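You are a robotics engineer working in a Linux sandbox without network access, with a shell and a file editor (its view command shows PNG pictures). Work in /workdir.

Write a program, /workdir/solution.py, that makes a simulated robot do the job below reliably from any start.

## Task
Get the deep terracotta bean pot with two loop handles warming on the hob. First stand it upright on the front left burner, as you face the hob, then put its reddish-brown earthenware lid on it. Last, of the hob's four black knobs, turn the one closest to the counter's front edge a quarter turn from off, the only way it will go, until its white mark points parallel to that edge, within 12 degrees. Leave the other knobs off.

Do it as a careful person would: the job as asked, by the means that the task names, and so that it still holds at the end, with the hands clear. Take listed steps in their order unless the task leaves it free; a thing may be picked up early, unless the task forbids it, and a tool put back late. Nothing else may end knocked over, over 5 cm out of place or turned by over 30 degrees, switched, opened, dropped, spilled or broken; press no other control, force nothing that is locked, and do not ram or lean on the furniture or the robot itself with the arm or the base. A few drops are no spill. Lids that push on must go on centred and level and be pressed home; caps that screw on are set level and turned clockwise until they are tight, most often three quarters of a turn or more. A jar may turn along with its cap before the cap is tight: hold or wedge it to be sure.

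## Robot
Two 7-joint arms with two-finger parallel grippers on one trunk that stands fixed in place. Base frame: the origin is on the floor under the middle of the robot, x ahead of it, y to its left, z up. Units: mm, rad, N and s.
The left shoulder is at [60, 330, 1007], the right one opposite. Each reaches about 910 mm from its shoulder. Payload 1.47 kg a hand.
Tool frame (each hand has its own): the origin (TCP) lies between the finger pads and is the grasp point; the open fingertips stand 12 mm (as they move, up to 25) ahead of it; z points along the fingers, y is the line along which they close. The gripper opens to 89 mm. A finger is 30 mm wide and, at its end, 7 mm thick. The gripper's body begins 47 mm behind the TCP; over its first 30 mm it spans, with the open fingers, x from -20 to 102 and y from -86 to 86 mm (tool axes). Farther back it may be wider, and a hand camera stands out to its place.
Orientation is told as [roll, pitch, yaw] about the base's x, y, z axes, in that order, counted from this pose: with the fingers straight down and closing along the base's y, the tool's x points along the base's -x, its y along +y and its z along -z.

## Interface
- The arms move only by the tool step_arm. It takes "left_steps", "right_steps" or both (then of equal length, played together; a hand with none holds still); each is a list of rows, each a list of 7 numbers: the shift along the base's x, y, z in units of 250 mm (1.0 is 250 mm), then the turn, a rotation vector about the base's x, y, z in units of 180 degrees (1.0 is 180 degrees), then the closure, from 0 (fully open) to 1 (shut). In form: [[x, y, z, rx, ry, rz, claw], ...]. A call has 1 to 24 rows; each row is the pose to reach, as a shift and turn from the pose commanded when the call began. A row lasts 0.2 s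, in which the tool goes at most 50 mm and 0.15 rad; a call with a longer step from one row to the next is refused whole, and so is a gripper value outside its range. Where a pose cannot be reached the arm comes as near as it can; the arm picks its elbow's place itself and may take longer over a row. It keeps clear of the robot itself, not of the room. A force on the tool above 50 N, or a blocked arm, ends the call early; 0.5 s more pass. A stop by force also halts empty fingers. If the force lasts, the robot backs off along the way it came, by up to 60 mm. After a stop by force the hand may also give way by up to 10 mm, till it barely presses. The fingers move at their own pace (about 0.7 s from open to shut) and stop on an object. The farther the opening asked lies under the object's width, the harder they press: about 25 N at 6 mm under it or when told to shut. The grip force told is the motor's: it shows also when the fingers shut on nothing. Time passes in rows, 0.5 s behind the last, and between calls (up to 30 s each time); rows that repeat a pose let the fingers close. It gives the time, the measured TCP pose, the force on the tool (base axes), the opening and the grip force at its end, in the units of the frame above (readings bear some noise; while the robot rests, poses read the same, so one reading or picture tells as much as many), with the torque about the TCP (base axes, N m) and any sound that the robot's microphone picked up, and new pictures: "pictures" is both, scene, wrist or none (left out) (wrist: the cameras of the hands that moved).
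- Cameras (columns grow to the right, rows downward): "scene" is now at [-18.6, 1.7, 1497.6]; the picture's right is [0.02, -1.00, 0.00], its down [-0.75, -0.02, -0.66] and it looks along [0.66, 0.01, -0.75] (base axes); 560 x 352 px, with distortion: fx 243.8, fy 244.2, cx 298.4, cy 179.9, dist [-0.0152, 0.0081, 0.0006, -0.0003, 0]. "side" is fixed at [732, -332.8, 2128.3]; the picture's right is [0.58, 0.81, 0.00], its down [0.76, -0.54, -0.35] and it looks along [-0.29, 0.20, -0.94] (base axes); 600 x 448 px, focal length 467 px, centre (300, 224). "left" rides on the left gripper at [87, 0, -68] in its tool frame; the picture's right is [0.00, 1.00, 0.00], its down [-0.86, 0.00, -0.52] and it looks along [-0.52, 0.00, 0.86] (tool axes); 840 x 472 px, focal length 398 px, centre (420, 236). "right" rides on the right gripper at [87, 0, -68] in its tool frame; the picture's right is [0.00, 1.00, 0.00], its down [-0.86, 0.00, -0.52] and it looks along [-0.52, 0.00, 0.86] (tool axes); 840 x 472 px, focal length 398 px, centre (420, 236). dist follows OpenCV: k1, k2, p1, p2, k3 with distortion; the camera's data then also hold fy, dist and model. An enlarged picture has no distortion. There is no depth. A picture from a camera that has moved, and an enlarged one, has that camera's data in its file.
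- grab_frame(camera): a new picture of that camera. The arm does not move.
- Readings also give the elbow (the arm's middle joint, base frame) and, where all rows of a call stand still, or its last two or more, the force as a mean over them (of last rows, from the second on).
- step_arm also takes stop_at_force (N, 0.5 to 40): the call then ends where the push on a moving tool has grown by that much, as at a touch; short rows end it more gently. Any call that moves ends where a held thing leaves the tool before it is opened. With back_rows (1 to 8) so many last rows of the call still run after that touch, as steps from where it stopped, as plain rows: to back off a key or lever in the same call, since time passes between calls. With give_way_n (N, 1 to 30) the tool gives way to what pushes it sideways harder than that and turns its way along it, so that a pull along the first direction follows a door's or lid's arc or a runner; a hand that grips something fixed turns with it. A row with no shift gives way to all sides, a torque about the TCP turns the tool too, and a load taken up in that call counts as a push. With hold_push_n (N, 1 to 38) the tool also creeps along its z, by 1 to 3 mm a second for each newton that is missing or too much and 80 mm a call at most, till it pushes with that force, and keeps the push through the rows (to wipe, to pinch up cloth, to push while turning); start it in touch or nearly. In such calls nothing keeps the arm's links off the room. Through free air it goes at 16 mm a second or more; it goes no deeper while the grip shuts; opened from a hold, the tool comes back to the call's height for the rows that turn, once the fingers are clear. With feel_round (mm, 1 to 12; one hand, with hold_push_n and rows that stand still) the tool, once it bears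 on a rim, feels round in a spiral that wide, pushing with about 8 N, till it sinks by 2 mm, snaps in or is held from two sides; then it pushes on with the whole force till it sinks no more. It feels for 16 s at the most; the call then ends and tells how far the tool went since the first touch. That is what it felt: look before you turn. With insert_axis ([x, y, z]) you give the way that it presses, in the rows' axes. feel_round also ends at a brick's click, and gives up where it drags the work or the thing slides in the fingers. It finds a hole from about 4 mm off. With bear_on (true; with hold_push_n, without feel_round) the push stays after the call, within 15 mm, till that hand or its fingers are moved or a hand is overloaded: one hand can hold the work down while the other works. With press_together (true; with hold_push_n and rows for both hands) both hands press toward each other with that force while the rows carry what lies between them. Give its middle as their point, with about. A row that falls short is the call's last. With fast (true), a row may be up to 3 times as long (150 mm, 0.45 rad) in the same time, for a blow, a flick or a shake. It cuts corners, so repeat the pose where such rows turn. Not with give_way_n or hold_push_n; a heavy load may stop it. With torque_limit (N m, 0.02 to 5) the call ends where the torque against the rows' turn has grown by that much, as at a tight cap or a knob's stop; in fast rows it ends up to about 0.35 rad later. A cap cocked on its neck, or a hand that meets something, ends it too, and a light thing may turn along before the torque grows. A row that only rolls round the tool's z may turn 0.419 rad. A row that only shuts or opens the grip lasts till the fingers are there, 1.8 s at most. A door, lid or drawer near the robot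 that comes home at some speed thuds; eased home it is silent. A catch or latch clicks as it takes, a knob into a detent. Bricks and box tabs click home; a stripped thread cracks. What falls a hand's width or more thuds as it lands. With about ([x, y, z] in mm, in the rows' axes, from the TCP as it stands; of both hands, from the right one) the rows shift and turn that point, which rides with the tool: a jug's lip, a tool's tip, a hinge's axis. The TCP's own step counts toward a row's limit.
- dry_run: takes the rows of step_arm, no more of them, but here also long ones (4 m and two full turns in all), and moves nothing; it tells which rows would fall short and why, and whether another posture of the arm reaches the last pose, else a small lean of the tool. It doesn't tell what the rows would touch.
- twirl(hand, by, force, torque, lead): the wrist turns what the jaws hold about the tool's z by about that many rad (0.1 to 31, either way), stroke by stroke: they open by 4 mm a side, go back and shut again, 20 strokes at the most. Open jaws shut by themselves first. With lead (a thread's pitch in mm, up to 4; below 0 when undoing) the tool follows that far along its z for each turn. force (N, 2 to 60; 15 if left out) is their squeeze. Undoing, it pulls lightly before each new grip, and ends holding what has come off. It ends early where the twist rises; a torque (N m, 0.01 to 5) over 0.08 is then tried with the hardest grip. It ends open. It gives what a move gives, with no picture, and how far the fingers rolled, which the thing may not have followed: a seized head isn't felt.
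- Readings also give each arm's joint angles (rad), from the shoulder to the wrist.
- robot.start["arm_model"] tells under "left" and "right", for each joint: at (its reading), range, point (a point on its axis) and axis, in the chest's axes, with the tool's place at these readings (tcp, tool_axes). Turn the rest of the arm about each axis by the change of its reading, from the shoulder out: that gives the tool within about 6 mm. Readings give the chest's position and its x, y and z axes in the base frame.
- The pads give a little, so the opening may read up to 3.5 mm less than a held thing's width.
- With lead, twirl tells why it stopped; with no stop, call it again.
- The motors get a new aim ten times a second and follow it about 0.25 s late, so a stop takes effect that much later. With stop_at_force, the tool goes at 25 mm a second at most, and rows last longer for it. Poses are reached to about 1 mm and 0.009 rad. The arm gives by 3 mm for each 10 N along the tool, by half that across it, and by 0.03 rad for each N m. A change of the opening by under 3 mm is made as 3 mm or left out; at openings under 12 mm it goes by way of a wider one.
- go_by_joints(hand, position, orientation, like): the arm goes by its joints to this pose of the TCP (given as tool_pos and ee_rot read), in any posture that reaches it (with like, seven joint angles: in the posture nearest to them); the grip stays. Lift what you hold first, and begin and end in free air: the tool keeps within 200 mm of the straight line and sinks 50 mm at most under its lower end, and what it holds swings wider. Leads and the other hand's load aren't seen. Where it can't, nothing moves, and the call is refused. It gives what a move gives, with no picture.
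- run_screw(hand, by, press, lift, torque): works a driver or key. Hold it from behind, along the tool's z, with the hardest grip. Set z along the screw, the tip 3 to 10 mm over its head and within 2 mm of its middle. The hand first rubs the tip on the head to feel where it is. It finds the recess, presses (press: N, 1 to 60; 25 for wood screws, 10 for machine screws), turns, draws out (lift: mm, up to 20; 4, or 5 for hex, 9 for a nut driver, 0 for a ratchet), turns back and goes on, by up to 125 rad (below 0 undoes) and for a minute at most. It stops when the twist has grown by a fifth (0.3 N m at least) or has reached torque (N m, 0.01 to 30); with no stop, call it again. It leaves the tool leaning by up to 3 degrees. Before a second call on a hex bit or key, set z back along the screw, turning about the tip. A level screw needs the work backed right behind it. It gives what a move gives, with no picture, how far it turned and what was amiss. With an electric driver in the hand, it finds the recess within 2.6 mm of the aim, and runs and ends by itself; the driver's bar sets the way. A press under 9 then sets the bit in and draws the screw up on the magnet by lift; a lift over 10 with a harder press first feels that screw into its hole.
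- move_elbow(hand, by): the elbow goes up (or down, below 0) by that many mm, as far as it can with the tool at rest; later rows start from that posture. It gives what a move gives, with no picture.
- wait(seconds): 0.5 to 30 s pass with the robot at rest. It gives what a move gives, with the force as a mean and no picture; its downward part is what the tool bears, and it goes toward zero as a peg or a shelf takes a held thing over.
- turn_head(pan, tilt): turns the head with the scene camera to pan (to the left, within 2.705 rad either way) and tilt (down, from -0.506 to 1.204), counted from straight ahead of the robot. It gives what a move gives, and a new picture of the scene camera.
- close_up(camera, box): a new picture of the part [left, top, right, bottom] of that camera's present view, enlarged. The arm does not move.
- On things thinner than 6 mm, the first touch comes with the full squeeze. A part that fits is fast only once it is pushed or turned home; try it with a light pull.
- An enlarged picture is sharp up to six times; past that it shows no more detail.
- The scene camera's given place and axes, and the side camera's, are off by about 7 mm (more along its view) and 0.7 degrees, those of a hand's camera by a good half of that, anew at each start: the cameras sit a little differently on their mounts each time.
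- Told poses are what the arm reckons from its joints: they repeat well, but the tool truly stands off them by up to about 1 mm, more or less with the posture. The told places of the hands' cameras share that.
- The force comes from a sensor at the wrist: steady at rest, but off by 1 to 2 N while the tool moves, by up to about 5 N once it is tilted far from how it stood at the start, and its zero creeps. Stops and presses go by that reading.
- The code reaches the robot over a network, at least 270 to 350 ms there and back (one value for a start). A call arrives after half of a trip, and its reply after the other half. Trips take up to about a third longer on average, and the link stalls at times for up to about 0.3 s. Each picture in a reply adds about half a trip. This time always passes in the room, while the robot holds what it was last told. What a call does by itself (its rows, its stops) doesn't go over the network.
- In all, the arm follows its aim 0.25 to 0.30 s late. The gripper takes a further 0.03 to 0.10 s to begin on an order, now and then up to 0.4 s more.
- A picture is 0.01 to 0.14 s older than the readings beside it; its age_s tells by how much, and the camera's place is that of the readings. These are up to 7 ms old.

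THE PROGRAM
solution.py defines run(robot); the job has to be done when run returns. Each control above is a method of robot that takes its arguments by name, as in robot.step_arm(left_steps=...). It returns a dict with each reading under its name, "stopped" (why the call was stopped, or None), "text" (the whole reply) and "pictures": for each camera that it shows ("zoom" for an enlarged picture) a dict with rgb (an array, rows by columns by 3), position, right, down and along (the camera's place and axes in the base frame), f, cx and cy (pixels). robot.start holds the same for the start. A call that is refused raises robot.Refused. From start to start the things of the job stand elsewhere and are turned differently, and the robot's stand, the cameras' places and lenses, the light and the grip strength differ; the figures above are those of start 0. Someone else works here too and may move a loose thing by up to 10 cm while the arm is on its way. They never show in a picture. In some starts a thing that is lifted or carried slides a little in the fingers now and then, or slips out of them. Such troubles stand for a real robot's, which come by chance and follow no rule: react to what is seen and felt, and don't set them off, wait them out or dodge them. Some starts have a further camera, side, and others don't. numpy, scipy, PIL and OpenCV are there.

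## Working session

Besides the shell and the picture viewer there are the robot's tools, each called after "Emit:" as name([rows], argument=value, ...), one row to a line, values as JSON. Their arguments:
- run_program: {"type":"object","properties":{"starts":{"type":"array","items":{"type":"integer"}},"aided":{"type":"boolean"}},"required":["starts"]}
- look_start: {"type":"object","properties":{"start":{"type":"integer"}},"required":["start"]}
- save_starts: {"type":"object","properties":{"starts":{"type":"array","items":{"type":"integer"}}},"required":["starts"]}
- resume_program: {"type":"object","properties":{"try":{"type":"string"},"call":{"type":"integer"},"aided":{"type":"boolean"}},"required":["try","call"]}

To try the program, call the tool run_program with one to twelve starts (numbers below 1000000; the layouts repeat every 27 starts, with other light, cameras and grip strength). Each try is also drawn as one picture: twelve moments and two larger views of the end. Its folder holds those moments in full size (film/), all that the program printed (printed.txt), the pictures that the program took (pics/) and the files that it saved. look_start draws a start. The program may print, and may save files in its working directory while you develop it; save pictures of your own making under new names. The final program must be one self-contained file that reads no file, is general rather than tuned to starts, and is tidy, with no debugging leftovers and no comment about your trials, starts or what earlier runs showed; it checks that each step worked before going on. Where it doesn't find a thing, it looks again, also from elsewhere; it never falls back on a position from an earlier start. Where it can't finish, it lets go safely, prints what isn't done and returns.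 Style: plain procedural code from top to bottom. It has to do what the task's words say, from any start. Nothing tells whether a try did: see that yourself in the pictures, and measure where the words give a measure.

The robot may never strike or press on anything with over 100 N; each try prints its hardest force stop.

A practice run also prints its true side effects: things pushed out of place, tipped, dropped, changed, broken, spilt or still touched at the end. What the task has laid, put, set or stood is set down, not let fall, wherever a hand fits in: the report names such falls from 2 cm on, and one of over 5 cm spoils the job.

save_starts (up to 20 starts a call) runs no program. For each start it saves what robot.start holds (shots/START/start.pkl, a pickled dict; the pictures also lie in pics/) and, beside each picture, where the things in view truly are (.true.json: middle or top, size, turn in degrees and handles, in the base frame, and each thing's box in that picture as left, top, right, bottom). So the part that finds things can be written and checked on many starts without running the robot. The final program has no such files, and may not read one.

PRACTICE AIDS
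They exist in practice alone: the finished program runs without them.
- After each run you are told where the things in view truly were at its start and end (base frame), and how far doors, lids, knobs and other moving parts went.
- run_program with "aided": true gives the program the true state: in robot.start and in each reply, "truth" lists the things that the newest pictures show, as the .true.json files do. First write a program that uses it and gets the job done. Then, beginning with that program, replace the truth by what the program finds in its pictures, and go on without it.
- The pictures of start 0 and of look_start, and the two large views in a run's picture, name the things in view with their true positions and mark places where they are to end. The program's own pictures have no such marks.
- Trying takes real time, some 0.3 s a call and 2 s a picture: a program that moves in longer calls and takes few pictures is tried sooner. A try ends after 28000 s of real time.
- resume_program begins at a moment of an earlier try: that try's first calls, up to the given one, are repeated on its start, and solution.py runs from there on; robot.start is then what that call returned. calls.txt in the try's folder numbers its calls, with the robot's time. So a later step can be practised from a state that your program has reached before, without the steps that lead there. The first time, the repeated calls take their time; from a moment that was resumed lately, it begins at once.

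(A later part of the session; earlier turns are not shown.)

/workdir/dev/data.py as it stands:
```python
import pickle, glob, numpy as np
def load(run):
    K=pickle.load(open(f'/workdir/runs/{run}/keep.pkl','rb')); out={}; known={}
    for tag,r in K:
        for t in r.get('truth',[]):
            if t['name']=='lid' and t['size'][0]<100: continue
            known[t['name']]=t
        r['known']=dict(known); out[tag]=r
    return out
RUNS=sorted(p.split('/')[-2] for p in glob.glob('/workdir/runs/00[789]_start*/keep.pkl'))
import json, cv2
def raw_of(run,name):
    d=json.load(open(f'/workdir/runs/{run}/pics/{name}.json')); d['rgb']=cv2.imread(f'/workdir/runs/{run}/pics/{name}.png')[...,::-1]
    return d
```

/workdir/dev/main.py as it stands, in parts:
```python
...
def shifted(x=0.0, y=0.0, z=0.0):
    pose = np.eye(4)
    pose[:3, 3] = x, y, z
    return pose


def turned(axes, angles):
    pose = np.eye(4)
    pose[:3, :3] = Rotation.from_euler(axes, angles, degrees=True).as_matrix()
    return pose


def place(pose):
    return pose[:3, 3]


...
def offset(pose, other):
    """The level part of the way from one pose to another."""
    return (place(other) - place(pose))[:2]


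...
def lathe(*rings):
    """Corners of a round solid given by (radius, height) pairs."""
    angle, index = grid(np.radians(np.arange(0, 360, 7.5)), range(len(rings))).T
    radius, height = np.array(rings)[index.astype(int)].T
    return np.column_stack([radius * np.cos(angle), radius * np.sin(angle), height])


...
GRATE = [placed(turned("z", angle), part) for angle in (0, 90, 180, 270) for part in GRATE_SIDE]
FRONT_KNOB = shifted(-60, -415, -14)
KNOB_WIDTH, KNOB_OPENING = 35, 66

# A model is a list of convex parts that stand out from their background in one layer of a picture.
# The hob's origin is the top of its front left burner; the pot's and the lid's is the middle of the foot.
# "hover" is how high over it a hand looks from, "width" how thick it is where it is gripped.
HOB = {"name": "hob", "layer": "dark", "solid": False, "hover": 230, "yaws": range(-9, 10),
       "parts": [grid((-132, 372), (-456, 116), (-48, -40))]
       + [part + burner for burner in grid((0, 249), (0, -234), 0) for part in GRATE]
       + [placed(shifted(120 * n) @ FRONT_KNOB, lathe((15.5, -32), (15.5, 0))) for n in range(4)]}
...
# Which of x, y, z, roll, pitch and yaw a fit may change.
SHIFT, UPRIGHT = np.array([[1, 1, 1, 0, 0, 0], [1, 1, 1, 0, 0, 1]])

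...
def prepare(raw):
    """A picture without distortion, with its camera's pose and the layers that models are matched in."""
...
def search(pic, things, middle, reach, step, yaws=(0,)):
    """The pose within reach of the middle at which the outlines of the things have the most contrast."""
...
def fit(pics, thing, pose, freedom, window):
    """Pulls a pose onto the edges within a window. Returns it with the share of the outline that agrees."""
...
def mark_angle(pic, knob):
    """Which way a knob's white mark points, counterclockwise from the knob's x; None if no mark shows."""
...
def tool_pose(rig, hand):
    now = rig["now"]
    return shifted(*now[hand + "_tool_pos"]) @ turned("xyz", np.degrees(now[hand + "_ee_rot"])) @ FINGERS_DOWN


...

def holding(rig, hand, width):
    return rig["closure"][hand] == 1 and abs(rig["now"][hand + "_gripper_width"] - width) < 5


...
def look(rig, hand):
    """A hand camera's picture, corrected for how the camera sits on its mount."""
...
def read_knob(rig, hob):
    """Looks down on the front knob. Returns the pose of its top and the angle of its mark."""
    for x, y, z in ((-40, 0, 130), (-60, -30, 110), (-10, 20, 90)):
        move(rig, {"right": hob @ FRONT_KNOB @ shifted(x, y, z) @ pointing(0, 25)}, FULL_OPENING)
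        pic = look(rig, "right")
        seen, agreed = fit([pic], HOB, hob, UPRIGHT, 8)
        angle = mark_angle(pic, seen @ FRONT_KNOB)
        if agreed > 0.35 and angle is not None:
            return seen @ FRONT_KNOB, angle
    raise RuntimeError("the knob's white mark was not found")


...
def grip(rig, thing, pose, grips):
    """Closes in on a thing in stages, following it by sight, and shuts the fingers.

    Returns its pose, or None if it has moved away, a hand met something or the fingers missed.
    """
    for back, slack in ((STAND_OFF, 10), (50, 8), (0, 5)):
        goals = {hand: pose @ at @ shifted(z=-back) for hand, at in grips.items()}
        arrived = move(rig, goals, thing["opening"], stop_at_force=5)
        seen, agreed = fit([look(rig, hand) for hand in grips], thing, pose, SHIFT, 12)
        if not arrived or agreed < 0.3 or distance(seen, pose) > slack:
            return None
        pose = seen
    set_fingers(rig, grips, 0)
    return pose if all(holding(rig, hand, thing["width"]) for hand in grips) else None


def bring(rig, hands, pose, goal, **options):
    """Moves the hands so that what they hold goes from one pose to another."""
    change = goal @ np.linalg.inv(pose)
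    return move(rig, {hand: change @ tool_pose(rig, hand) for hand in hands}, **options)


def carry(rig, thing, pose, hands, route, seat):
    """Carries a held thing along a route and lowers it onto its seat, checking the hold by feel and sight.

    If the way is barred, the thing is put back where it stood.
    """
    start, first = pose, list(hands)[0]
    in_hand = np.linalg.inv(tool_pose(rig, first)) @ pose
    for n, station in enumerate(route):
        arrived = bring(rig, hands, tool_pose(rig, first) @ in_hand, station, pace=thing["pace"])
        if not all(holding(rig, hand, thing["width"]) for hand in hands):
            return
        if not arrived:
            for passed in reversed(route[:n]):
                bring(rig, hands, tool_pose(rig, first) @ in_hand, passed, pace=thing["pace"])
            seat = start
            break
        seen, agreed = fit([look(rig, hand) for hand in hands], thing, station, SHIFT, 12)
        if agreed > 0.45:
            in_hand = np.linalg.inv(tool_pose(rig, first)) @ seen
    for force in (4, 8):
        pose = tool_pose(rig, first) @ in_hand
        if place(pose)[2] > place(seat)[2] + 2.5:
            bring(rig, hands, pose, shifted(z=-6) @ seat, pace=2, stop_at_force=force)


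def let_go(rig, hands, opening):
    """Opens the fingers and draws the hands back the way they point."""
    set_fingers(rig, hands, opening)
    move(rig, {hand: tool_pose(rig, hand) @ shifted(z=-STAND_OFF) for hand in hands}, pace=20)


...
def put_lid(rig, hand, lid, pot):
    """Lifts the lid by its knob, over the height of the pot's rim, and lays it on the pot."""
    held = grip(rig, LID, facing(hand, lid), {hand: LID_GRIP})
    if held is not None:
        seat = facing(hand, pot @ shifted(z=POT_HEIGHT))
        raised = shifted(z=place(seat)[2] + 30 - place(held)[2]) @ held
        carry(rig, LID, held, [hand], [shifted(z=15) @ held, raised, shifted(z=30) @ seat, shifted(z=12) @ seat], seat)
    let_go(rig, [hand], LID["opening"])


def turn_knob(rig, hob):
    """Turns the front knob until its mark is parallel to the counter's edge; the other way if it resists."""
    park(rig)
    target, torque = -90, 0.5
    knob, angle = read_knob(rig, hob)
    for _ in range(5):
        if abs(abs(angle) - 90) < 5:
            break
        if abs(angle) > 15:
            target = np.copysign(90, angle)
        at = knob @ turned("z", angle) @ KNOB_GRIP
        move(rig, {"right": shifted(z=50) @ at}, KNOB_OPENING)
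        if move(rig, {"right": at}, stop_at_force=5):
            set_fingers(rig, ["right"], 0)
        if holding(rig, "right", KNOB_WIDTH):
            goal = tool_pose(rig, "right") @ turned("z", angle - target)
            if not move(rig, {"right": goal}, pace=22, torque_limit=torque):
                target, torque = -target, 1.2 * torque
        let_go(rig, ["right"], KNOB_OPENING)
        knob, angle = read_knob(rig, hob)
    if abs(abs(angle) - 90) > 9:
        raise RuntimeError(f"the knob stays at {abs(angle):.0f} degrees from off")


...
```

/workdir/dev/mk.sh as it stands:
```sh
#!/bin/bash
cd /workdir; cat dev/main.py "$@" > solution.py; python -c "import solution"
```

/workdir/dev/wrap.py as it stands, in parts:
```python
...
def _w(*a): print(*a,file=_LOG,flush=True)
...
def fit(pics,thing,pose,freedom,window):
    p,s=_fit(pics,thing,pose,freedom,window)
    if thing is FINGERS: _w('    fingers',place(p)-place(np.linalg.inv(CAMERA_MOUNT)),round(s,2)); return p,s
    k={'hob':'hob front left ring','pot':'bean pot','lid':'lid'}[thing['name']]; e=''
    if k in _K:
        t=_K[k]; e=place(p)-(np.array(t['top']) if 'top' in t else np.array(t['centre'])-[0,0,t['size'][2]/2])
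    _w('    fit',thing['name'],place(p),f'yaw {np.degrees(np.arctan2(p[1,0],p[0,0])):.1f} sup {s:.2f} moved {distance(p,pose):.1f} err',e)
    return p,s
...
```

View /tmp/m1.png

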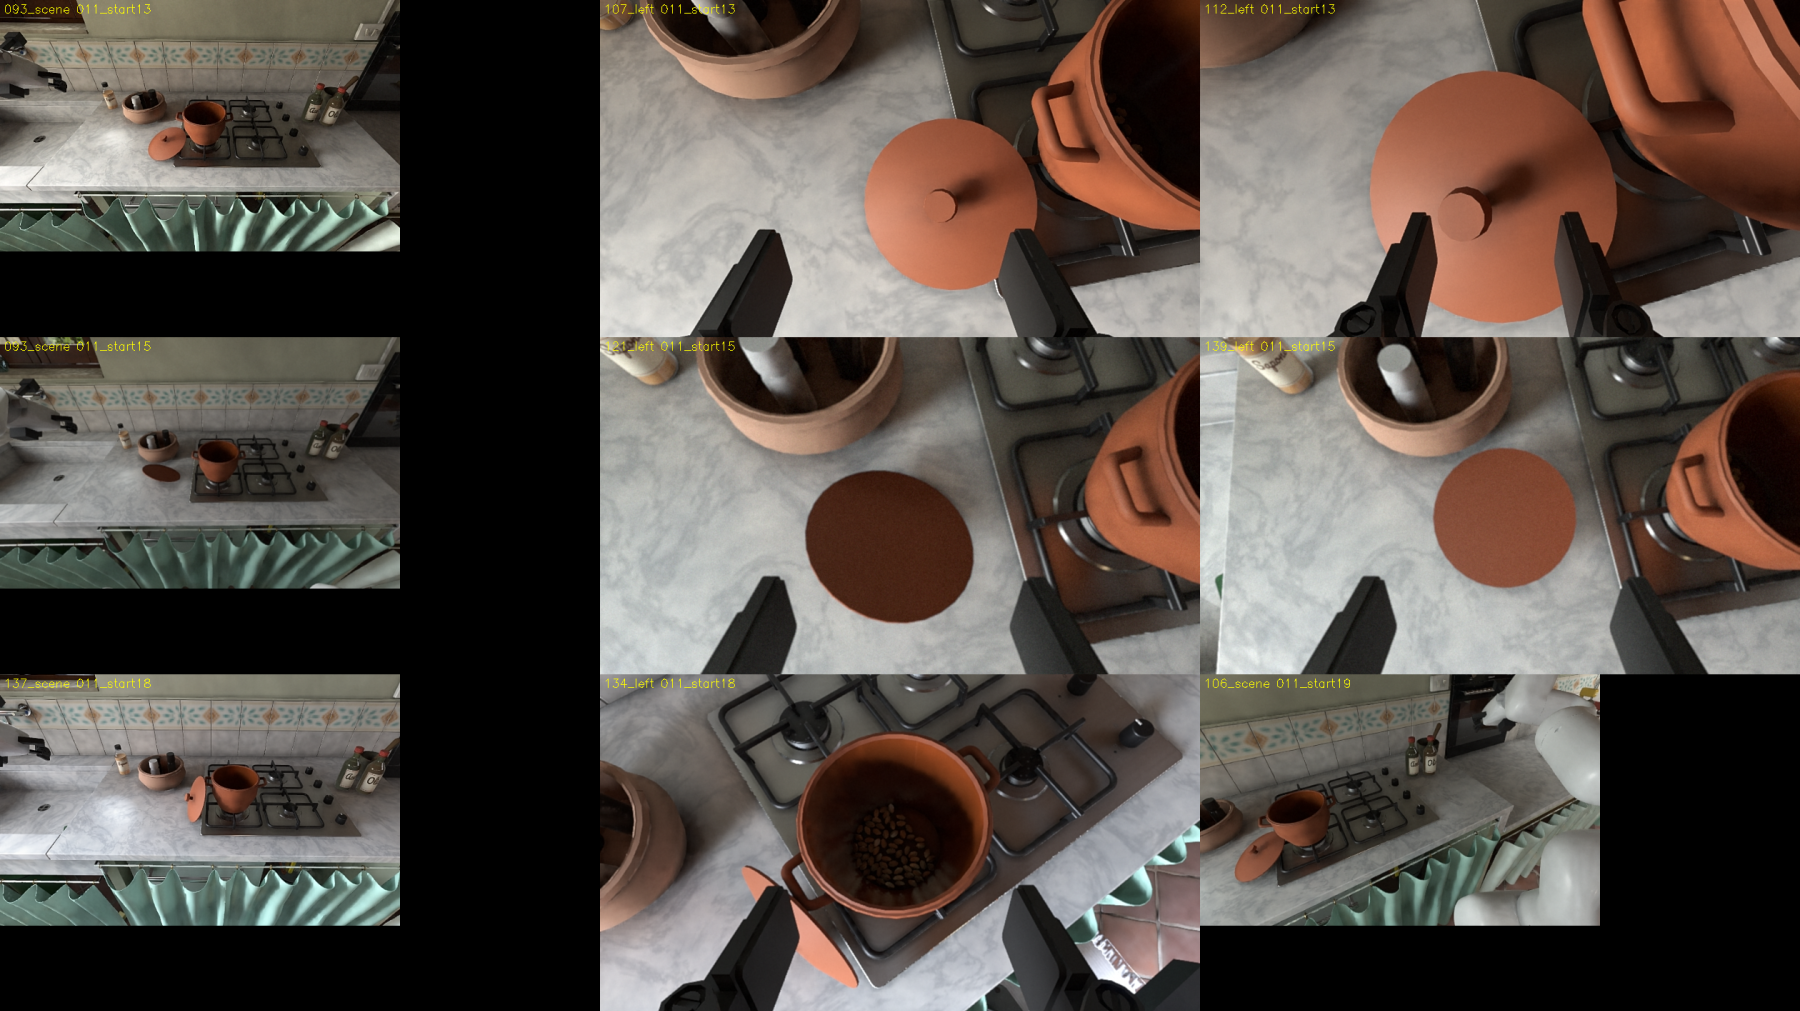

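```bash
cd /workdir && grep -B6 -A1 "left the tool" runs/011_start18/log.txt | cut -c1-200; python - <<'EOF'
import glob,re
# in-hand changes while something is held
for f in sorted(glob.glob('runs/0[01][019]_start*/log.txt')):
    held=False; out=[]; errs=[]
    for l in open(f):
        m=re.search(r'step_arm.* w([\d.]+)',l)
        if m: w=float(m.group(1)); held = (28<w<35) or (6<w<14)
        m=re.search(r'fit (pot|lid).*sup ([\d.]+) moved ([\d.]+)',l)
        if m and held and (float(m.group(3))>3.0 or float(m.group(2))<0.6): out.append(m.groups())
        m=re.search(r'lid \[.*\] y\S+ t(\d+)',l)
        if m and held and int(m.group(1))>2: out.append(('tilt',m.group(1)))
    if out: print(f,out)
EOF
```

```text
57 t=118 grab_frame left bean pot [648.0, -76.0, 1038.0] y-90.0 t0 lid [522.0, 225.0, 951.0] y-105.0 t0   
    fit lid [522.6 225.5 929.3] yaw -12.8 sup 0.91 moved 0.4 err [ 0.6  0.5 -0.7]
58 t=121 step_arm  l [517.6, 226.3, 975.0] F[-0.4, -0.2, 2.6] w31.6   
59 t=122 step_arm  l [517.8, 225.7, 988.4] F[0.0, -0.4, -2.2] w31.6   
60 t=122 grab_frame left bean pot [648.0, -76.0, 1038.0] y-90.0 t0 lid [522.0, 224.0, 965.0] y-105.0 t0   
    fit lid [522.5 225.1 943.4] yaw -12.8 sup 0.96 moved 0.9 err [ 0.5  1.1 -0.6]
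61 t=124 step_arm  l [517.2, 226.4, 1076.7] F[0.3, -0.5, 0.0] w0.0 stopped in row 4 (left hand): the held thing left the tool; the commanded pose is now the measured one  
62 t=125 step_arm  l [517.2, 226.4, 1076.8] F[0.4, -0.5, 0.1] w53.6   
runs/010_start22/log.txt [('lid', '0.99', '14.9'), ('lid', '0.98', '6.6')]
runs/011_start12/log.txt [('tilt', '3'), ('lid', '0.93', '5.2')]
runs/011_start18/log.txt [('tilt', '3'), ('lid', '0.96', '4.7')]
runs/011_start20/log.txt [('lid', '0.97', '4.3')]
runs/011_start9/log.txt [('lid', '0.52', '1.4')]
```

```bash
cd /workdir && python - <<'EOF'
import glob,re,collections
import numpy as np
S=collections.defaultdict(list)
for f in sorted(glob.glob('runs/010_start*/log.txt')+glob.glob('runs/009_start*/log.txt')):
    last=''; phase='init'
    for l in open(f):
        if l.startswith('=='): phase=l.split()[1]
        m=re.match(r'\d+ t=\d+ (\w+) (\w*)',l)
        if m: last=m.group(1)+' '+(m.group(2) if m.group(1)=='grab_frame' else '')
        m=re.search(r'fit (\w+).*sup ([\d.]+)',l)
        if m: S[(m.group(1),last,phase)].append(float(m.group(2)))
        m=re.search(r'fingers .*\] ([\d.]+)',l)
        if m: S[('fingers','','')].append(float(m.group(1)))
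for k,v in sorted(S.items()): print(k,len(v),np.round(sorted(v)[:5],2),round(np.median(v),2))
EOF
grep -h -B3 -A6 "mark None" runs/010_start13/log.txt | cut -c1-200; ls runs/010_start13/pics | grep png | tail -6
```

```text
('fingers', '', '') 191 [0.61 0.62 0.62 0.65 0.65] 0.77
('hob', 'grab_frame left', 'init') 18 [0.55 0.58 0.58 0.58 0.59] 0.6
('hob', 'grab_frame right', 'turn_knob') 37 [0.59 0.59 0.6  0.6  0.6 ] 0.65
('hob', 'turn_head ', 'init') 18 [0.7  0.74 0.75 0.75 0.76] 0.76
('lid', 'grab_frame left', 'put_lid') 143 [0.01 0.01 0.02 0.03 0.8 ] 0.95
('lid', 'grab_frame left', 'stand_pot') 18 [1. 1. 1. 1. 1.] 1.0
('lid', 'turn_head ', 'put_lid') 5 [1. 1. 1. 1. 1.] 1.0
('lid', 'turn_head ', 'stand_pot') 18 [1. 1. 1. 1. 1.] 1.0
('pot', 'grab_frame left', 'put_lid') 23 [0.7  0.77 0.8  0.8  0.82] 0.87
('pot', 'grab_frame left', 'stand_pot') 126 [0.68 0.7  0.7  0.71 0.71] 0.94
('pot', 'grab_frame left', 'turn_knob') 18 [0.71 0.8  0.81 0.83 0.84] 0.86
('pot', 'grab_frame right', 'init') 18 [0.91 0.92 0.93 0.93 0.94] 0.97
('pot', 'turn_head ', 'init') 18 [0.95 0.95 0.96 0.96 0.97] 0.98
('pot', 'turn_head ', 'put_lid') 23 [0.94 0.94 0.95 0.96 0.96] 0.98
('pot', 'turn_head ', 'stand_pot') 18 [0.93 0.96 0.96 0.97 0.98] 0.98
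('pot', 'turn_head ', 'turn_knob') 18 [0.94 0.95 0.96 0.97 0.97] 0.98
86 t=178 grab_frame right bean pot [601.0, 26.0, 1038.0] y-90.0 t0 lid [601.0, 27.0, 1119.0] y-107.0 t0   
    fingers [ 1.6 -1.5 -9. ] 0.84
    fit hob [602.1  19.4 983.9] yaw -0.0 sup 0.69 moved 7.2 err [ 2.1 -5.6  5.9]
    mark None [ 541.8 -395.6  969.9] 90.1
87 t=180 step_arm  r [483.3, -420.7, 1076.2] F[-0.5, 0.6, 1.2] w88.8   
88 t=180 grab_frame right bean pot [601.0, 26.0, 1038.0] y-90.0 t0 lid [601.0, 27.0, 1119.0] y-107.0 t0   
    fingers [ 1.6 -1.5 -8.9] 0.84
    fit hob [601.6  22.7 979.5] yaw -0.2 sup 0.70 moved 2.6 err [ 1.6 -2.3  1.5]
    mark -88.74137060857089 [ 540.1 -392.   965.5] 90.1
89 t=183 step_arm  r [483.2, -420.3, 1215.5] F[-0.7, 0.6, 1.6] w88.8   
091_left.png
096_right.png
106_right.png
108_right.png
112_scene.png
114_left.png
```

```bash
cd /workdir && awk '/== put_lid/{f=1} /== turn_knob/{f=0} f' runs/010_start22/log.txt | cut -c1-200 | sed -n 9,40p; echo; for f in runs/010_start*/log.txt runs/009_start*/log.txt; do echo $(dirname $f | cut -c6-) $(grep "fit hob" $f | sed -n '2,$p' | sed 's/.*err //' | tr '\n' ' '); done
```

```text
57 t=125 grab_frame left bean pot [701.0, 25.0, 1038.0] y-90.0 t0 lid [598.0, 321.0, 951.0] y80.0 t0   
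    fit lid [598.  322.4 929.2] yaw -0.8 sup 0.95 moved 0.7 err [ 0.   1.4 -0.8]
58 t=127 step_arm  l [593.0, 322.4, 974.5] F[0.5, -0.2, -0.9] w31.3   
59 t=128 step_arm  l [593.3, 322.6, 990.6] F[0.0, 0.3, -0.3] w30.8   
60 t=128 grab_frame left bean pot [701.0, 25.0, 1038.0] y-90.0 t0 lid [598.0, 322.0, 951.0] y80.0 t0   
    fit lid [598.2 323.5 929.3] yaw -0.8 sup 0.99 moved 14.9 err [ 0.2  1.5 -0.7]
61 t=132 step_arm  l [592.8, 322.2, 1187.2] F[1.1, 0.2, -3.0] w28.1   
62 t=132 grab_frame left bean pot [701.0, 25.0, 1038.0] y-90.0 t0 lid [600.0, 322.0, 1143.0] y80.0 t2   
    fit lid [ 597.7  323.  1121.5] yaw -0.8 sup 0.98 moved 6.6 err [-2.3  1.  -0.5]
63 t=137 step_arm  l [695.3, 27.1, 1195.6] F[0.9, -0.1, -3.1] w28.1   
64 t=137 grab_frame left bean pot [701.0, 25.0, 1038.0] y-90.0 t0 lid [702.0, 24.0, 1151.0] y55.0 t2   
    fit lid [ 700.7   26.1 1129.3] yaw -25.3 sup 0.92 moved 1.7 err [-1.3  2.1 -0.7]
65 t=140 step_arm  l [694.7, 28.2, 1175.3] F[0.7, 0.2, -3.2] w28.1   
66 t=140 grab_frame left bean pot [701.0, 25.0, 1038.0] y-90.0 t0 lid [702.0, 25.0, 1131.0] y55.0 t2   
    fit lid [ 699.8   26.8 1109.4] yaw -25.3 sup 0.85 moved 0.6 err [-2.2  1.8 -0.6]
67 t=143 step_arm  l [694.8, 28.1, 1163.0] F[0.5, 0.0, -0.6] w28.1 stopped in row 9 (left hand): the force on the tool changed by as much as was asked; the commanded pose now lies on the row's line, a
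68 t=145 step_arm  l [694.8, 28.1, 1163.0] F[0.4, 0.0, -0.9] w54.1   
69 t=147 step_arm  l [627.8, 60.4, 1257.5] F[0.6, 0.0, -1.4] w54.1   
70 t=149 step_arm  l [627.6, 60.2, 1257.2] F[0.6, 0.1, -1.3] w88.8   
71 t=152 go_by_joints  l [471.9, 468.5, 1270.1] F[0.6, 0.6, -1.4] w88.8 q[-0.29, -0.607, -0.065, 2.066, 0.12, 0.911, -0.216]   
72 t=153 turn_head  bean pot [701.0, 25.0, 1038.0] y-90.0 t0 lid [702.0, 24.0, 1119.0] y55.0 t0   
    fit pot [688.9  19.8 974.8] yaw -0.3 sup 0.98 moved 7.8 err [-12.1  -5.2  -3.2]
73 t=158 step_arm  l [606.4, 62.2, 1214.3] F[0.7, 0.6, -1.1] w88.8   
74 t=158 grab_frame left bean pot [701.0, 25.0, 1038.0] y-90.0 t0 lid [702.0, 24.0, 1119.0] y55.0 t0   
    fingers [-3.6 -0.3 -4.5] 0.82
    fit pot [701.6  26.  982.5] yaw 1.8 sup 0.70 moved 3.3 err [0.6 1.  4.5]
    lid_on [-4.  0.]

010_start12 [ 1.5 -3.1 1.5] [-4.5 -0.6 0.9] [-3.9 -2. 5. ]
010_start13 [1.7 0.3 1.9] [ 1. -2.3 -3.8] [ 2.1 -5.6 5.9] [ 1.6 -2.3 1.5]
010_start14 [ 2.6 -1.3 1.8] [-0.2 -3.7 0.8] [-0.7 -3.8 2.7]
010_start15 [ 0. -0.6 -1.3] [-1.7 0.1 -3.1] [-2.1 0.2 -3.6]
010_start17 [ 1.2 -0.3 0.9] [ 2.7 -1.3 0.4] [ 2.8 -1.5 0.1]
010_start18 [-1.1 -0.1 -2.9] [-0.7 -0.5 -5.2] [-0.7 -0.7 -5.1]
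010_start19 [2.9 1.1 0.7] [ 6. -3. 0.8] [ 6.1 -2.7 0.4]
010_start20 [-2.1 -2. -1.4] [ 1.1 -3.1 0.5] [ 1.4 -3.6 3.3]
010_start21 [ 1.2 -0.3 0.8] [-3. -1.2 -0.3] [-1.9 -0.1 2.2]
010_start22 [-0.6 1.6 -0.1] [-3.4 0.7 0.5] [-3.3 0.8 0.7]
010_start24 [ 0.7 -3.1 1.1] [-1.5 -0.7 -2. ] [-2. -0.4 -2. ]
010_start9 [ 0.5 -1.4 -2.1] [ 2.9 -0.6 1.2] [ 3.4 -1.1 1.8]
009_start10 [-2.1 0.8 -1. ] [ 1.6 -0.1 3.2] [ 2.7 -0.1 3.4]
009_start11 [1.6 0.6 1.1] [-2.6 -0. 1.9] [-2.8 -0.1 1.2]
009_start5 [-2.4 1. -1.5] [-1.1 -1.2 1.1] [-1.5 -0.9 0.6]
009_start6 [ 0.7 -2.3 1. ] [-0.2 -0.3 0.3] [-0.2 -0.3 0.4]
009_start7 [ 2.5 -1.1 2.7] [4. 0.3 3. ] [4.1 0.3 2.6]
009_start8 [-1.2 -1.4 -1.1] [-0.5 -1.5 0. ] [-1.2 -1.7 -4.5]
```

```bash
cd /workdir && for s in 22 12 18 20; do echo "--- $s"; awk '/== put_lid/{f=1} /== turn_knob/{f=0} f' runs/011_start$s/log.txt | grep -A2 -E "step_arm.* w(2[5-9]|3[0-5])\.|==" | grep -v "^--" | grep -vE "w54|w53|w88|go_by" | sed 's/bean pot \[[^]]*\] y[^ ]* t[0-9]*//' | cut -c1-130 | head -42; done
```

```text
--- 22
== put_lid
82 t=185 grab_frame left  lid [598.0, 321.0, 951.0] y80.0 t0   
== put_lid
98 t=221 grab_frame left  lid [645.0, 245.0, 951.0] y80.0 t0   
103 t=232 step_arm  l [639.4, 246.4, 973.8] F[0.3, 0.9, -0.5] w31.5   
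104 t=233 step_arm  l [639.8, 246.5, 988.2] F[0.8, 0.7, -3.0] w31.5   
105 t=233 grab_frame left  lid [645.0, 246.0, 966.0] y80.0 t0   
    fit lid [644.9 246.8 944.4] yaw -8.1 sup 1.00 moved 0.9 err [-0.1  0.8 -0.6]
106 t=236 step_arm  l [639.4, 246.7, 1172.3] F[1.4, 0.3, -3.3] w31.5   
107 t=236 grab_frame left  lid [644.0, 246.0, 1150.0] y80.0 t0   
    fit lid [ 644.2  246.8 1128.1] yaw -8.1 sup 0.99 moved 0.4 err [ 0.2  0.8 -0.9]
108 t=240 step_arm  l [695.8, 28.3, 1172.1] F[1.1, 0.5, -3.2] w31.5   
109 t=240 grab_frame left  lid [700.0, 26.0, 1150.0] y62.0 t0   
    fit lid [ 700.2   26.7 1127.9] yaw -25.4 sup 0.99 moved 0.4 err [ 0.2  0.7 -1.1]
110 t=242 step_arm  l [694.3, 28.2, 1154.7] F[1.1, 0.3, -2.9] w31.5   
111 t=242 grab_frame left  lid [699.0, 26.0, 1132.0] y62.0 t0   
    fit lid [ 699.3   26.7 1110.1] yaw -25.4 sup 0.93 moved 0.6 err [ 0.3  0.7 -0.9]
112 t=245 step_arm  l [695.5, 27.9, 1141.8] F[0.9, 0.6, -1.2] w31.5 stopped in row 9 (left hand): the force on the tool changed by
--- 12
== put_lid
53 t=110 grab_frame left  lid [606.0, 300.0, 951.0] y89.0 t0   
58 t=119 step_arm  l [602.9, 300.0, 975.2] F[-1.2, 0.4, 0.1] w31.5   
59 t=120 step_arm  l [603.0, 300.2, 989.6] F[-0.3, 0.4, -2.2] w31.5   
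60 t=120 grab_frame left  lid [606.0, 300.0, 966.0] y89.0 t0   
    fit lid [607.4 300.5 944.6] yaw -3.2 sup 1.00 moved 0.5 err [ 1.4  0.5 -0.4]
61 t=124 step_arm  l [602.8, 299.6, 1175.9] F[-0.6, 0.3, -2.3] w31.5   
62 t=124 grab_frame left  lid [605.0, 299.0, 1149.0] y91.0 t3   
    fit lid [ 606.5  295.4 1127.8] yaw -3.2 sup 0.93 moved 5.2 err [ 1.5 -3.6 -0.2]
63 t=127 step_arm  l [682.2, 82.9, 1177.7] F[-0.2, 0.7, -2.0] w31.5   
64 t=128 step_arm  l [682.6, 82.9, 1177.9] F[0.2, 0.2, 0.1] w49.8   
65 t=130 wait     
== put_lid
75 t=149 grab_frame left  lid [683.0, 78.0, 1119.0] y70.0 t0   
80 t=159 step_arm  l [681.3, 78.6, 1144.4] F[0.3, 0.5, 0.7] w31.5   
81 t=161 step_arm  l [681.1, 78.5, 1158.2] F[-0.7, 0.6, -2.7] w31.5   
82 t=161 grab_frame left  lid [683.0, 78.0, 1134.0] y71.0 t0   
    fit lid [ 684.    77.2 1113.1] yaw -22.1 sup 0.90 moved 0.7 err [ 1.  -0.8  0.1]
83 t=162 step_arm  l [681.7, 78.8, 1175.3] F[-0.3, 0.4, -2.8] w31.5   
84 t=162 grab_frame left  lid [684.0, 78.0, 1151.0] y71.0 t0   
    fit lid [ 685.    77.6 1129.3] yaw -22.1 sup 0.71 moved 1.5 err [ 1.  -0.4 -0.7]
85 t=164 step_arm  l [700.4, 22.7, 1177.9] F[0.1, 0.2, -2.0] w31.5   
86 t=164 grab_frame left  lid [702.0, 22.0, 1152.0] y67.0 t0   
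    fit lid [ 702.8   22.1 1131. ] yaw -25.6 sup 0.98 moved 1.5 err [ 0.8  0.1 -0. ]
87 t=166 step_arm  l [701.9, 22.4, 1159.7] F[-0.2, 0.5, -2.2] w31.5   
88 t=166 grab_frame left  lid [704.0, 22.0, 1134.0] y67.0 t0   
    fit lid [ 704.9   21.7 1113.2] yaw -25.6 sup 0.89 moved 1.0 err [ 0.9 -0.3  0.2]
89 t=170 step_arm  l [700.9, 22.5, 1144.3] F[-0.6, 0.5, 0.1] w31.5 stopped in row 10 (left hand): the force on the tool changed by
--- 18
== put_lid
53 t=111 grab_frame left  lid [522.0, 225.0, 951.0] y-105.0 t0   
58 t=121 step_arm  l [517.6, 226.3, 975.0] F[-0.4, -0.2, 2.6] w31.6   
59 t=122 step_arm  l [517.8, 225.7, 988.4] F[0.0, -0.4, -2.2] w31.6   
60 t=122 grab_frame left  lid [522.0, 224.0, 965.0] y-105.0 t0   
    fit lid [522.5 225.1 943.4] yaw -12.8 sup 0.96 moved 0.9 err [ 0.5  1.1 -0.6]
== put_lid
75 t=154 grab_frame left  lid [521.0, 226.0, 951.0] y-106.0 t0   
== put_lid
91 t=190 grab_frame left  lid [594.0, 176.0, 951.0] y-105.0 t0   
96 t=200 step_arm  l [590.0, 177.4, 974.3] F[-0.1, -0.1, 0.5] w31.6   
97 t=200 step_arm  l [590.5, 177.8, 987.9] F[0.3, -0.2, -1.9] w31.6   
98 t=200 grab_frame left  lid [594.0, 176.0, 966.0] y-105.0 t0   
    fit lid [594.4 177.  944.4] yaw -16.0 sup 0.96 moved 0.5 err [ 0.4  1.  -0.6]
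99 t=204 step_arm  l [590.2, 178.0, 1172.9] F[0.3, -0.3, -2.3] w31.6   
100 t=204 grab_frame left  lid [593.0, 176.0, 1146.0] y-103.0 t3   
    fit lid [ 593.1  173.8 1124.6] yaw -16.0 sup 0.96 moved 4.7 err [ 0.1 -2.2 -0.4]
101 t=206 step_arm  l [609.7, 96.5, 1176.6] F[0.2, -0.2, -2.2] w31.6   
102 t=207 step_arm  l [609.8, 96.4, 1176.1] F[0.3, -0.1, -0.1] w49.6   
103 t=209 wait     
--- 20
== put_lid
53 t=111 grab_frame left  lid [468.0, 338.0, 951.0] y-160.0 t0   
58 t=121 step_arm  l [463.9, 338.0, 975.2] F[0.2, -0.2, -0.2] w31.5   
59 t=122 step_arm  l [464.0, 338.5, 988.9] F[-0.1, -0.2, -2.1] w31.5   
60 t=122 grab_frame left  lid [468.0, 338.0, 965.0] y-159.0 t0   
    fit lid [468.1 338.3 944.1] yaw 1.0 sup 1.00 moved 0.7 err [0.1 0.3 0.1]
61 t=125 step_arm  l [463.8, 338.0, 1173.3] F[0.0, 0.3, -2.0] w31.5   
62 t=125 grab_frame left  lid [466.0, 338.0, 1146.0] y-156.0 t1   
    fit lid [ 467.   337.4 1124. ] yaw 1.0 sup 0.97 moved 4.3 err [ 1.  -0.6 -1. ]
63 t=128 step_arm  l [514.8, 219.9, 1177.9] F[0.1, 0.1, -1.3] w31.5   
64 t=129 step_arm  l [514.9, 219.6, 1178.5] F[0.2, 0.0, 0.3] w49.7  thud 
65 t=131 wait     
== put_lid
80 t=161 grab_frame left  lid [517.0, 221.0, 954.0] y175.0 t2   
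85 t=171 step_arm  l [512.7, 220.0, 979.0] F[-0.1, 0.0, 1.0] w31.3   
86 t=172 step_arm  l [512.7, 220.6, 992.9] F[-0.2, 1.6, -2.2] w31.3   
87 t=172 grab_frame left  lid [517.0, 220.0, 968.0] y175.0 t1   
    fit lid [516.2 218.1 947. ] yaw -13.7 sup 0.99 moved 1.4 err [-0.8 -1.9 -0. ]
88 t=176 step_arm  l [513.3, 219.3, 1175.5] F[-0.2, 0.2, -1.4] w31.3   
89 t=176 grab_frame left  lid [516.0, 219.0, 1150.0] y175.0 t1   
    fit lid [ 516.   217.  1128.5] yaw -13.7 sup 0.95 moved 1.8 err [ 0.  -2.  -0.5]
90 t=179 step_arm  l [595.5, 26.2, 1175.3] F[0.2, 0.2, -1.8] w31.3   
91 t=179 grab_frame left  lid [599.0, 25.0, 1151.0] y159.0 t1   
    fit lid [ 598.7   22.8 1129.2] yaw -29.7 sup 1.00 moved 1.4 err [-0.3 -2.2 -0.8]
92 t=181 step_arm  l [593.3, 26.8, 1156.5] F[0.5, 0.1, -1.8] w31.3   
93 t=181 grab_frame left  lid [597.0, 25.0, 1132.0] y159.0 t1   
    fit lid [ 596.3   22.7 1110.3] yaw -29.7 sup 0.86 moved 1.3 err [-0.7 -2.3 -0.7]
94 t=184 step_arm  l [594.5, 27.2, 1145.0] F[0.1, 0.2, -0.8] w31.3 stopped in row 9 (left hand): the force on the tool changed by 
```

```bash
cd /workdir && python - <<'EOF'
import glob,re,numpy as np
for f in sorted(glob.glob('runs/010_start*/log.txt')+glob.glob('runs/009_start*/log.txt')+glob.glob('runs/011_start*/log.txt')):
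    L=open(f).read().split('\n'); out=[]; F=[]
    k=[i for i,l in enumerate(L) if l.startswith('== turn_knob')]
    if not k: continue
    for l in L[k[0]:]:
        m=re.search(r'mark (\S+) \[(.*?)\]',l)
        if m:
            p=np.array(m.group(2).split(),float); t=np.array([round((p[0]+60)/50)*50-60, round((p[1]+415-25)/50)*50+25-415,964])
            out.append(np.round(p-t,1).tolist())
        m=re.search(r'step_arm.*F\[(.*?)\] w(3\d\.\d)',l)
        if m: F.append((round(np.linalg.norm(np.array(m.group(1).split(','),float)),1),m.group(2)))
    print(f[5:16],out,F)
EOF
```

```text
009_start10 [[0.0, 0.1, 3.2], [0.0, 0.2, 3.4]] [(np.float64(0.4), '34.7'), (np.float64(3.3), '34.7')]
009_start11 [[-1.1, -0.3, 1.9], [-1.2, -0.4, 1.2]] [(np.float64(0.4), '34.7'), (np.float64(4.1), '34.7')]
009_start5/ [[-0.5, -1.3, 1.1], [-0.8, -1.0, 0.6]] [(np.float64(0.7), '35.2'), (np.float64(3.2), '35.2')]
009_start6/ [[0.3, -0.4, 0.3], [0.3, -0.3, 0.4]] [(np.float64(0.4), '35.2'), (np.float64(5.6), '35.2')]
009_start7/ [[0.2, 0.9, 3.0], [0.3, 0.9, 2.6]] [(np.float64(0.6), '34.7'), (np.float64(3.0), '34.7')]
009_start8/ [[-0.3, -1.6, 0.0], [-1.4, -1.6, -4.5]] [(np.float64(0.3), '35.3'), (np.float64(5.9), '35.3')]
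010_start12 [[0.7, -1.3, 0.9], [1.6, -2.8, 5.0]] [(np.float64(2.4), '35.3'), (np.float64(4.8), '35.3')]
010_start13 [[-1.1, -2.0, -3.8], [1.8, -5.6, 5.9], [0.1, -2.0, 1.5]] [(np.float64(2.1), '35.2'), (np.float64(6.6), '35.2')]
010_start14 [[0.5, -3.8, 0.8], [1.3, -4.1, 2.7]] [(np.float64(6.8), '35.2'), (np.float64(10.4), '35.2')]
010_start15 [[-0.4, -0.1, -3.1], [-0.4, -0.1, -3.6]] [(np.float64(1.5), '35.5'), (np.float64(2.8), '35.5')]
010_start17 [[-0.6, -0.8, 0.4], [-0.5, -1.0, 0.1]] [(np.float64(5.5), '35.2'), (np.float64(6.3), '35.2')]
010_start18 [[0.3, -0.7, -5.2], [0.5, -0.8, -5.1]] [(np.float64(1.6), '35.6'), (np.float64(3.2), '35.6')]
010_start19 [[1.3, -2.3, 0.8], [1.3, -2.0, 0.4]] [(np.float64(4.3), '35.1'), (np.float64(5.8), '35.1')]
010_start20 [[-1.5, -2.7, 0.5], [-0.3, -3.4, 3.3]] [(np.float64(2.1), '35.2'), (np.float64(4.3), '35.2')]
010_start21 [[-0.2, -1.6, -0.3], [0.7, -0.4, 2.2]] [(np.float64(3.4), '35.2'), (np.float64(5.4), '35.2')]
010_start22 [[0.4, 0.2, 0.5], [0.5, 0.3, 0.7]] [(np.float64(1.5), '35.2'), (np.float64(3.3), '35.2')]
010_start24 [[0.4, -1.0, -2.0], [0.2, -0.7, -2.0]] [(np.float64(1.3), '35.1'), (np.float64(4.6), '35.1')]
010_start9/ [[0.8, -0.3, 1.2], [0.5, -0.7, 1.8]] [(np.float64(1.0), '34.7'), (np.float64(1.2), '34.7')]
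011_start12 [[2.0, -3.1, 5.0], [0.7, -1.3, 1.3]] [(np.float64(10.1), '35.0'), (np.float64(8.2), '35.0')]
011_start20 [[-0.6, -3.7, 3.5], [0.0, -3.6, 4.2]] [(np.float64(3.1), '34.7'), (np.float64(7.0), '34.7')]
011_start21 [[-0.2, -1.3, -1.6], [-0.5, -1.4, -1.6]] [(np.float64(0.5), '35.2'), (np.float64(3.4), '35.2')]
011_start22 [[0.8, 0.1, 0.6], [0.6, 0.0, 0.8]] [(np.float64(2.1), '35.2'), (np.float64(3.6), '35.2')]
011_start9/ [[0.6, -0.7, 1.3], [0.5, -0.7, 1.5]] [(np.float64(2.7), '34.7'), (np.float64(4.1), '34.7')]
```

```bash
cd /workdir && cat > dev/t9.py <<'EOF'
import sys,glob,re,os; sys.path.insert(0,'/workdir/dev')
from main import *
from data import raw_of
np.set_printoptions(precision=1,suppress=True,linewidth=200)
KN={"layer":"dark","solid":True,"parts":[lathe((17.5,-26),(15.5,0))]}
KN2={"layer":"dark","solid":True,"parts":[lathe((15.5,-26),(15.5,0))]}
E={}
for f in sorted(glob.glob('runs/01[01]_start*/log.txt')+glob.glob('runs/009_start*/log.txt')):
    run_=f.split('/')[1]; L=open(f).read().split('\n')
    k=[i for i,l in enumerate(L) if l.startswith('== turn_knob')]
    if not k: continue
    m=[re.search(r'fit hob \[(.*?)\] yaw (\S+)',l) for l in L if 'fit hob' in l][1]
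    hob=shifted(*np.array(m.group(1).split(),float))@turned('z',float(m.group(2)))
    fing=[np.array(re.search(r'\[(.*?)\]',L[i+1]).group(1).split(),float) for i in range(k[0],len(L)) if 'grab_frame right' in L[i] and 'mark' in L[i+3]]
    names=sorted(p.split('/')[-1][:-4] for p in glob.glob(f'runs/{run_}/pics/*_right.png'))
    names=[n for n in names if abs(raw_of(run_,n)['position'][1]-(place(hob)[1]-415))<45 and raw_of(run_,n)['position'][2]<1190 and int(n[:3])>80][-len(fing):]
    t=np.array([round(hob[0,3]/50)*50-60, round((hob[1,3]-25)/50)*50+25-415,964])
    for n,fi in zip(names,fing):
        pic=prepare(raw_of(run_,n)); pic['camera']=pic['camera']@shifted(*-fi)
        a,sa=fit([pic],HOB,hob,UPRIGHT,8)
        b,sb=fit([pic],HOB,hob,np.array([1,1,0,0,0,1]),8)
        c,sc=fit([pic],KN,b@FRONT_KNOB,np.array([1,1,0,0,0,0]),4)
        d,sd=fit([pic],KN2,b@FRONT_KNOB,np.array([1,1,0,0,0,0]),4)
        for key,p,s in(('a',a@FRONT_KNOB,sa),('b',b@FRONT_KNOB,sb),('c',c,sc),('d',d,sd)):
            ang=mark_angle(pic,p); E.setdefault(key,[]).append(np.r_[place(p)-t,s,np.nan if ang is None else min(abs(ang),abs(ang+90))])
for k,v in E.items():
    v=np.array(v); print(k,len(v),'mean',np.nanmean(v,0),'sd',np.nanstd(v,0),'max',np.nanmax(abs(v),0),'minsup %.2f'%v[:,3].min(),'none',np.isnan(v[:,4]).sum())
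EOF
python dev/t9.py
```

```text
a 3 mean [ 0.3 -1.2 -3.   0.7  0.6] sd [0.1 0.6 3.1 0.  0.5] max [0.5 2.1 5.2 0.7 1.3] minsup 0.68 none 0
b 3 mean [ 0.8 -1.8 -1.3  0.7  0.3] sd [0.4 0.3 2.3 0.  0.3] max [1.2 2.2 2.9 0.7 0.6] minsup 0.68 none 0
c 3 mean [-0.6 -1.5 -1.3  0.9  0.7] sd [0.5 0.6 2.3 0.1 1. ] max [1.1 2.4 2.9 1.  2.1] minsup 0.76 none 0
d 3 mean [ 0.1 -1.3 -1.3  1.   0. ] sd [0.2 0.8 2.3 0.  0.1] max [0.3 2.4 2.9 1.  0.1] minsup 0.97 none 0
```

```bash
cd /workdir && sed -i "s/^    names=\[n for n in names if .*$/    names=names[-len(fing):]/" dev/t9.py && python dev/t9.py
```

```text
a 47 mean [ 0.2 -1.3  0.7  0.6  0.7] sd [0.8 1.4 2.5 0.  0.7] max [1.9 5.6 5.9 0.7 2.7] minsup 0.59 none 1
b 47 mean [ 0.  -1.3  0.1  0.6  0.7] sd [0.9 1.2 1.5 0.  0.7] max [2.1 4.1 2.9 0.7 2.4] minsup 0.56 none 0
c 47 mean [-0.6 -0.8  0.1  0.9  0.7] sd [0.6 0.8 1.5 0.1 0.8] max [1.8 2.9 2.9 1.  2.9] minsup 0.76 none 0
d 47 mean [ 0.1 -0.7  0.1  1.   0.8] sd [0.7 0.9 1.5 0.  0.8] max [1.6 2.5 2.9 1.  2.6] minsup 0.82 none 0
```

```bash
cd /workdir && python - <<'EOF'
s=open('dev/t9.py').read()
s=s.replace("        for key,p,s in((","        e,se=fit([pic],KN2,search(pic,[KN2],hob@FRONT_KNOB,(20,20,0),2),np.array([1,1,0,0,0,0]),4)\n        for key,p,s in(('e',e,se),(")
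open('dev/t9.py','w').write(s)
EOF
python dev/t9.py
```

```text
e 47 mean [ 0.1 -0.7  0.1  1.   0.7] sd [0.7 0.9 1.5 0.  0.8] max [1.6 2.5 2.9 1.  2.6] minsup 0.82 none 0
a 47 mean [ 0.2 -1.3  0.7  0.6  0.7] sd [0.8 1.4 2.5 0.  0.7] max [1.9 5.6 5.9 0.7 2.7] minsup 0.59 none 1
b 47 mean [ 0.  -1.3  0.1  0.6  0.7] sd [0.9 1.2 1.5 0.  0.7] max [2.1 4.1 2.9 0.7 2.4] minsup 0.56 none 0
c 47 mean [-0.6 -0.8  0.1  0.9  0.7] sd [0.6 0.8 1.5 0.1 0.8] max [1.8 2.9 2.9 1.  2.9] minsup 0.76 none 0
d 47 mean [ 0.1 -0.7  0.1  1.   0.8] sd [0.7 0.9 1.5 0.  0.8] max [1.6 2.5 2.9 1.  2.6] minsup 0.82 none 0
```

```bash
cd /workdir && cp dev/main.py dev/main_v1.py && python - <<'EOF'
s=open('dev/main.py').read()
def rep(a,b):
    global s
    assert s.count(a)==1,(s.count(a),a)
    s=s.replace(a,b)
rep('''FRONT_KNOB = shifted(-60, -415, -14)
KNOB_WIDTH, KNOB_OPENING = 35, 66

# A model is a list of convex parts that stand out from their background in one layer of a picture.
# The hob's origin is the top of its front left burner; the pot's and the lid's is the middle of the foot.
# "hover" is how high over it a hand looks from, "width" how thick it is where it is gripped.
HOB =''','''FRONT_KNOB = shifted(-60, -415, -14)

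# A model is a list of convex parts that stand out from their background in one layer of a picture.
# The hob's origin is the top of its front left burner, a knob's the middle of its top, and the pot's and
# the lid's the middle of the foot. "hover" is how high over it a hand looks from, "width" how thick it is
# where it is gripped, "opening" how wide the fingers come, and "pace" how far it is carried in a row.
KNOB = {"layer": "dark", "solid": True, "width": 35, "opening": 66, "parts": [lathe((15.5, -26), (15.5, 0))]}
HOB =''')
rep('''SHIFT, UPRIGHT = np.array([[1, 1, 1, 0, 0, 0], [1, 1, 1, 0, 0, 1]])''',
    '''LEVEL, SHIFT, UPRIGHT = np.array([[1, 1, 0, 0, 0, 0], [1, 1, 1, 0, 0, 0], [1, 1, 1, 0, 0, 1]])''')
rep('''def holding(rig, hand, width):
    return rig["closure"][hand] == 1 and abs(rig["now"][hand + "_gripper_width"] - width) < 5
''','''def holding(rig, hands, thing):
    """Whether the fingers were told to shut and have stopped at about the thing's width."""
    return all(rig["closure"][hand] == 1
               and thing["width"] / 2 < rig["now"][hand + "_gripper_width"] < thing["width"] + 5 for hand in hands)
''')
rep('''        seen, agreed = fit([pic], HOB, hob, UPRIGHT, 8)
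        angle = mark_angle(pic, seen @ FRONT_KNOB)
        if agreed > 0.35 and angle is not None:
            return seen @ FRONT_KNOB, angle
''','''        knob, agreed = fit([pic], KNOB, search(pic, [KNOB], hob @ FRONT_KNOB, (20, 20, 0), 2), LEVEL, 4)
        angle = mark_angle(pic, knob)
        if agreed > 0.45 and angle is not None:
            return knob, angle
''')
rep('''    return pose if all(holding(rig, hand, thing["width"]) for hand in grips) else None''',
    '''    return pose if holding(rig, grips, thing) else None''')
rep('''    If the way is barred, the thing is put back where it stood.
    """
    start, first = pose, list(hands)[0]
    in_hand = np.linalg.inv(tool_pose(rig, first)) @ pose
    for n, station in enumerate(route):
        arrived = bring(rig, hands, tool_pose(rig, first) @ in_hand, station, pace=thing["pace"])
        if not all(holding(rig, hand, thing["width"]) for hand in hands):
            return
        if not arrived:
            for passed in reversed(route[:n]):
                bring(rig, hands, tool_pose(rig, first) @ in_hand, passed, pace=thing["pace"])
            seat = start
            break
        seen, agreed = fit([look(rig, hand) for hand in hands], thing, station, SHIFT, 12)
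        if agreed > 0.45:
            in_hand = np.linalg.inv(tool_pose(rig, first)) @ seen
''','''    If the way is barred, or the thing has slid far in the fingers before it is over its seat, it is put
    back where it stood.
    """
    start, first = pose, list(hands)[0]
    in_hand = as_gripped = np.linalg.inv(tool_pose(rig, first)) @ pose
    for n, station in enumerate(route):
        arrived = bring(rig, hands, tool_pose(rig, first) @ in_hand, station, pace=thing["pace"])
        if not holding(rig, hands, thing):
            return
        seen, agreed = fit([look(rig, hand) for hand in hands], thing, tool_pose(rig, first) @ in_hand, SHIFT, 12)
        if agreed > 0.45:
            in_hand = np.linalg.inv(tool_pose(rig, first)) @ seen
        loose = distance(in_hand, as_gripped) > 10 and np.linalg.norm(offset(station, seat)) > 10
        if loose or not arrived:
            for passed in reversed(route[:n]):
                bring(rig, hands, tool_pose(rig, first) @ in_hand, passed, pace=thing["pace"])
            seat = start
            break
''')
rep('''    """Lifts the lid by its knob, over the height of the pot's rim, and lays it on the pot."""''',
    '''    """Lifts the lid by its knob, clear of the pot's handle and over its rim, and lays it on the pot."""''')
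rep('''        raised = shifted(z=place(seat)[2] + 30 - place(held)[2]) @ held''',
    '''        raised = shifted(*0.08 * offset(seat, held), place(seat)[2] + 30 - place(held)[2]) @ held''')
rep('''shifted(z=50) @ at}, KNOB_OPENING)''','''shifted(z=50) @ at}, KNOB["opening"])''')
rep('''holding(rig, "right", KNOB_WIDTH)''','''holding(rig, ["right"], KNOB)''')
rep('''let_go(rig, ["right"], KNOB_OPENING)''','''let_go(rig, ["right"], KNOB["opening"])''')
open('dev/main.py','w').write(s)
w=open('dev/wrap.py').read()
w=w.replace("    k={'hob'","    if thing is KNOB: _w('    knob',place(p),round(s,2)); return p,s\n    k={'hob'")
open('dev/wrap.py','w').write(w)
EOF
cat > dev/slide.py <<'EOF'


# ---- practice: make the first look at a held thing read as a long slide, to try the put-back branch
_CASES={(471,290):('lid',1),(606,300):('lid',2),(533,361):('pot',1)}
_fit2=fit; _carry=carry; _D={'n':0}
def carry(rig,thing,*a):
    if 'case' not in _D:
        c=_K['lid']['centre']; k,v=min(_CASES.items(),key=lambda kv:abs(kv[0][0]-c[0])+abs(kv[0][1]-c[1]))
        _D['case']=v if abs(k[0]-c[0])+abs(k[1]-c[1])<4 else ('none',0); _EV.append(str(_D['case']))
    _D['on']=thing['name']==_D['case'][0]; _carry(rig,thing,*a); _D['on']=False
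_distance=distance
def distance(a,b):
    import sys
    if _D.get('on') and sys._getframe(1).f_code.co_name=='carry':
        _D['n']+=1
        if _D['n']==_D['case'][1]: _EV.append('FORCED PUT BACK'); return 99
    return _distance(a,b)
EOF
dev/mk.sh dev/wrap.py dev/slide.py && awk 'length>120' dev/main.py; python -m pyflakes dev/main.py 2>&1 | head
```

```text
python3.13: No module named pyflakes
```

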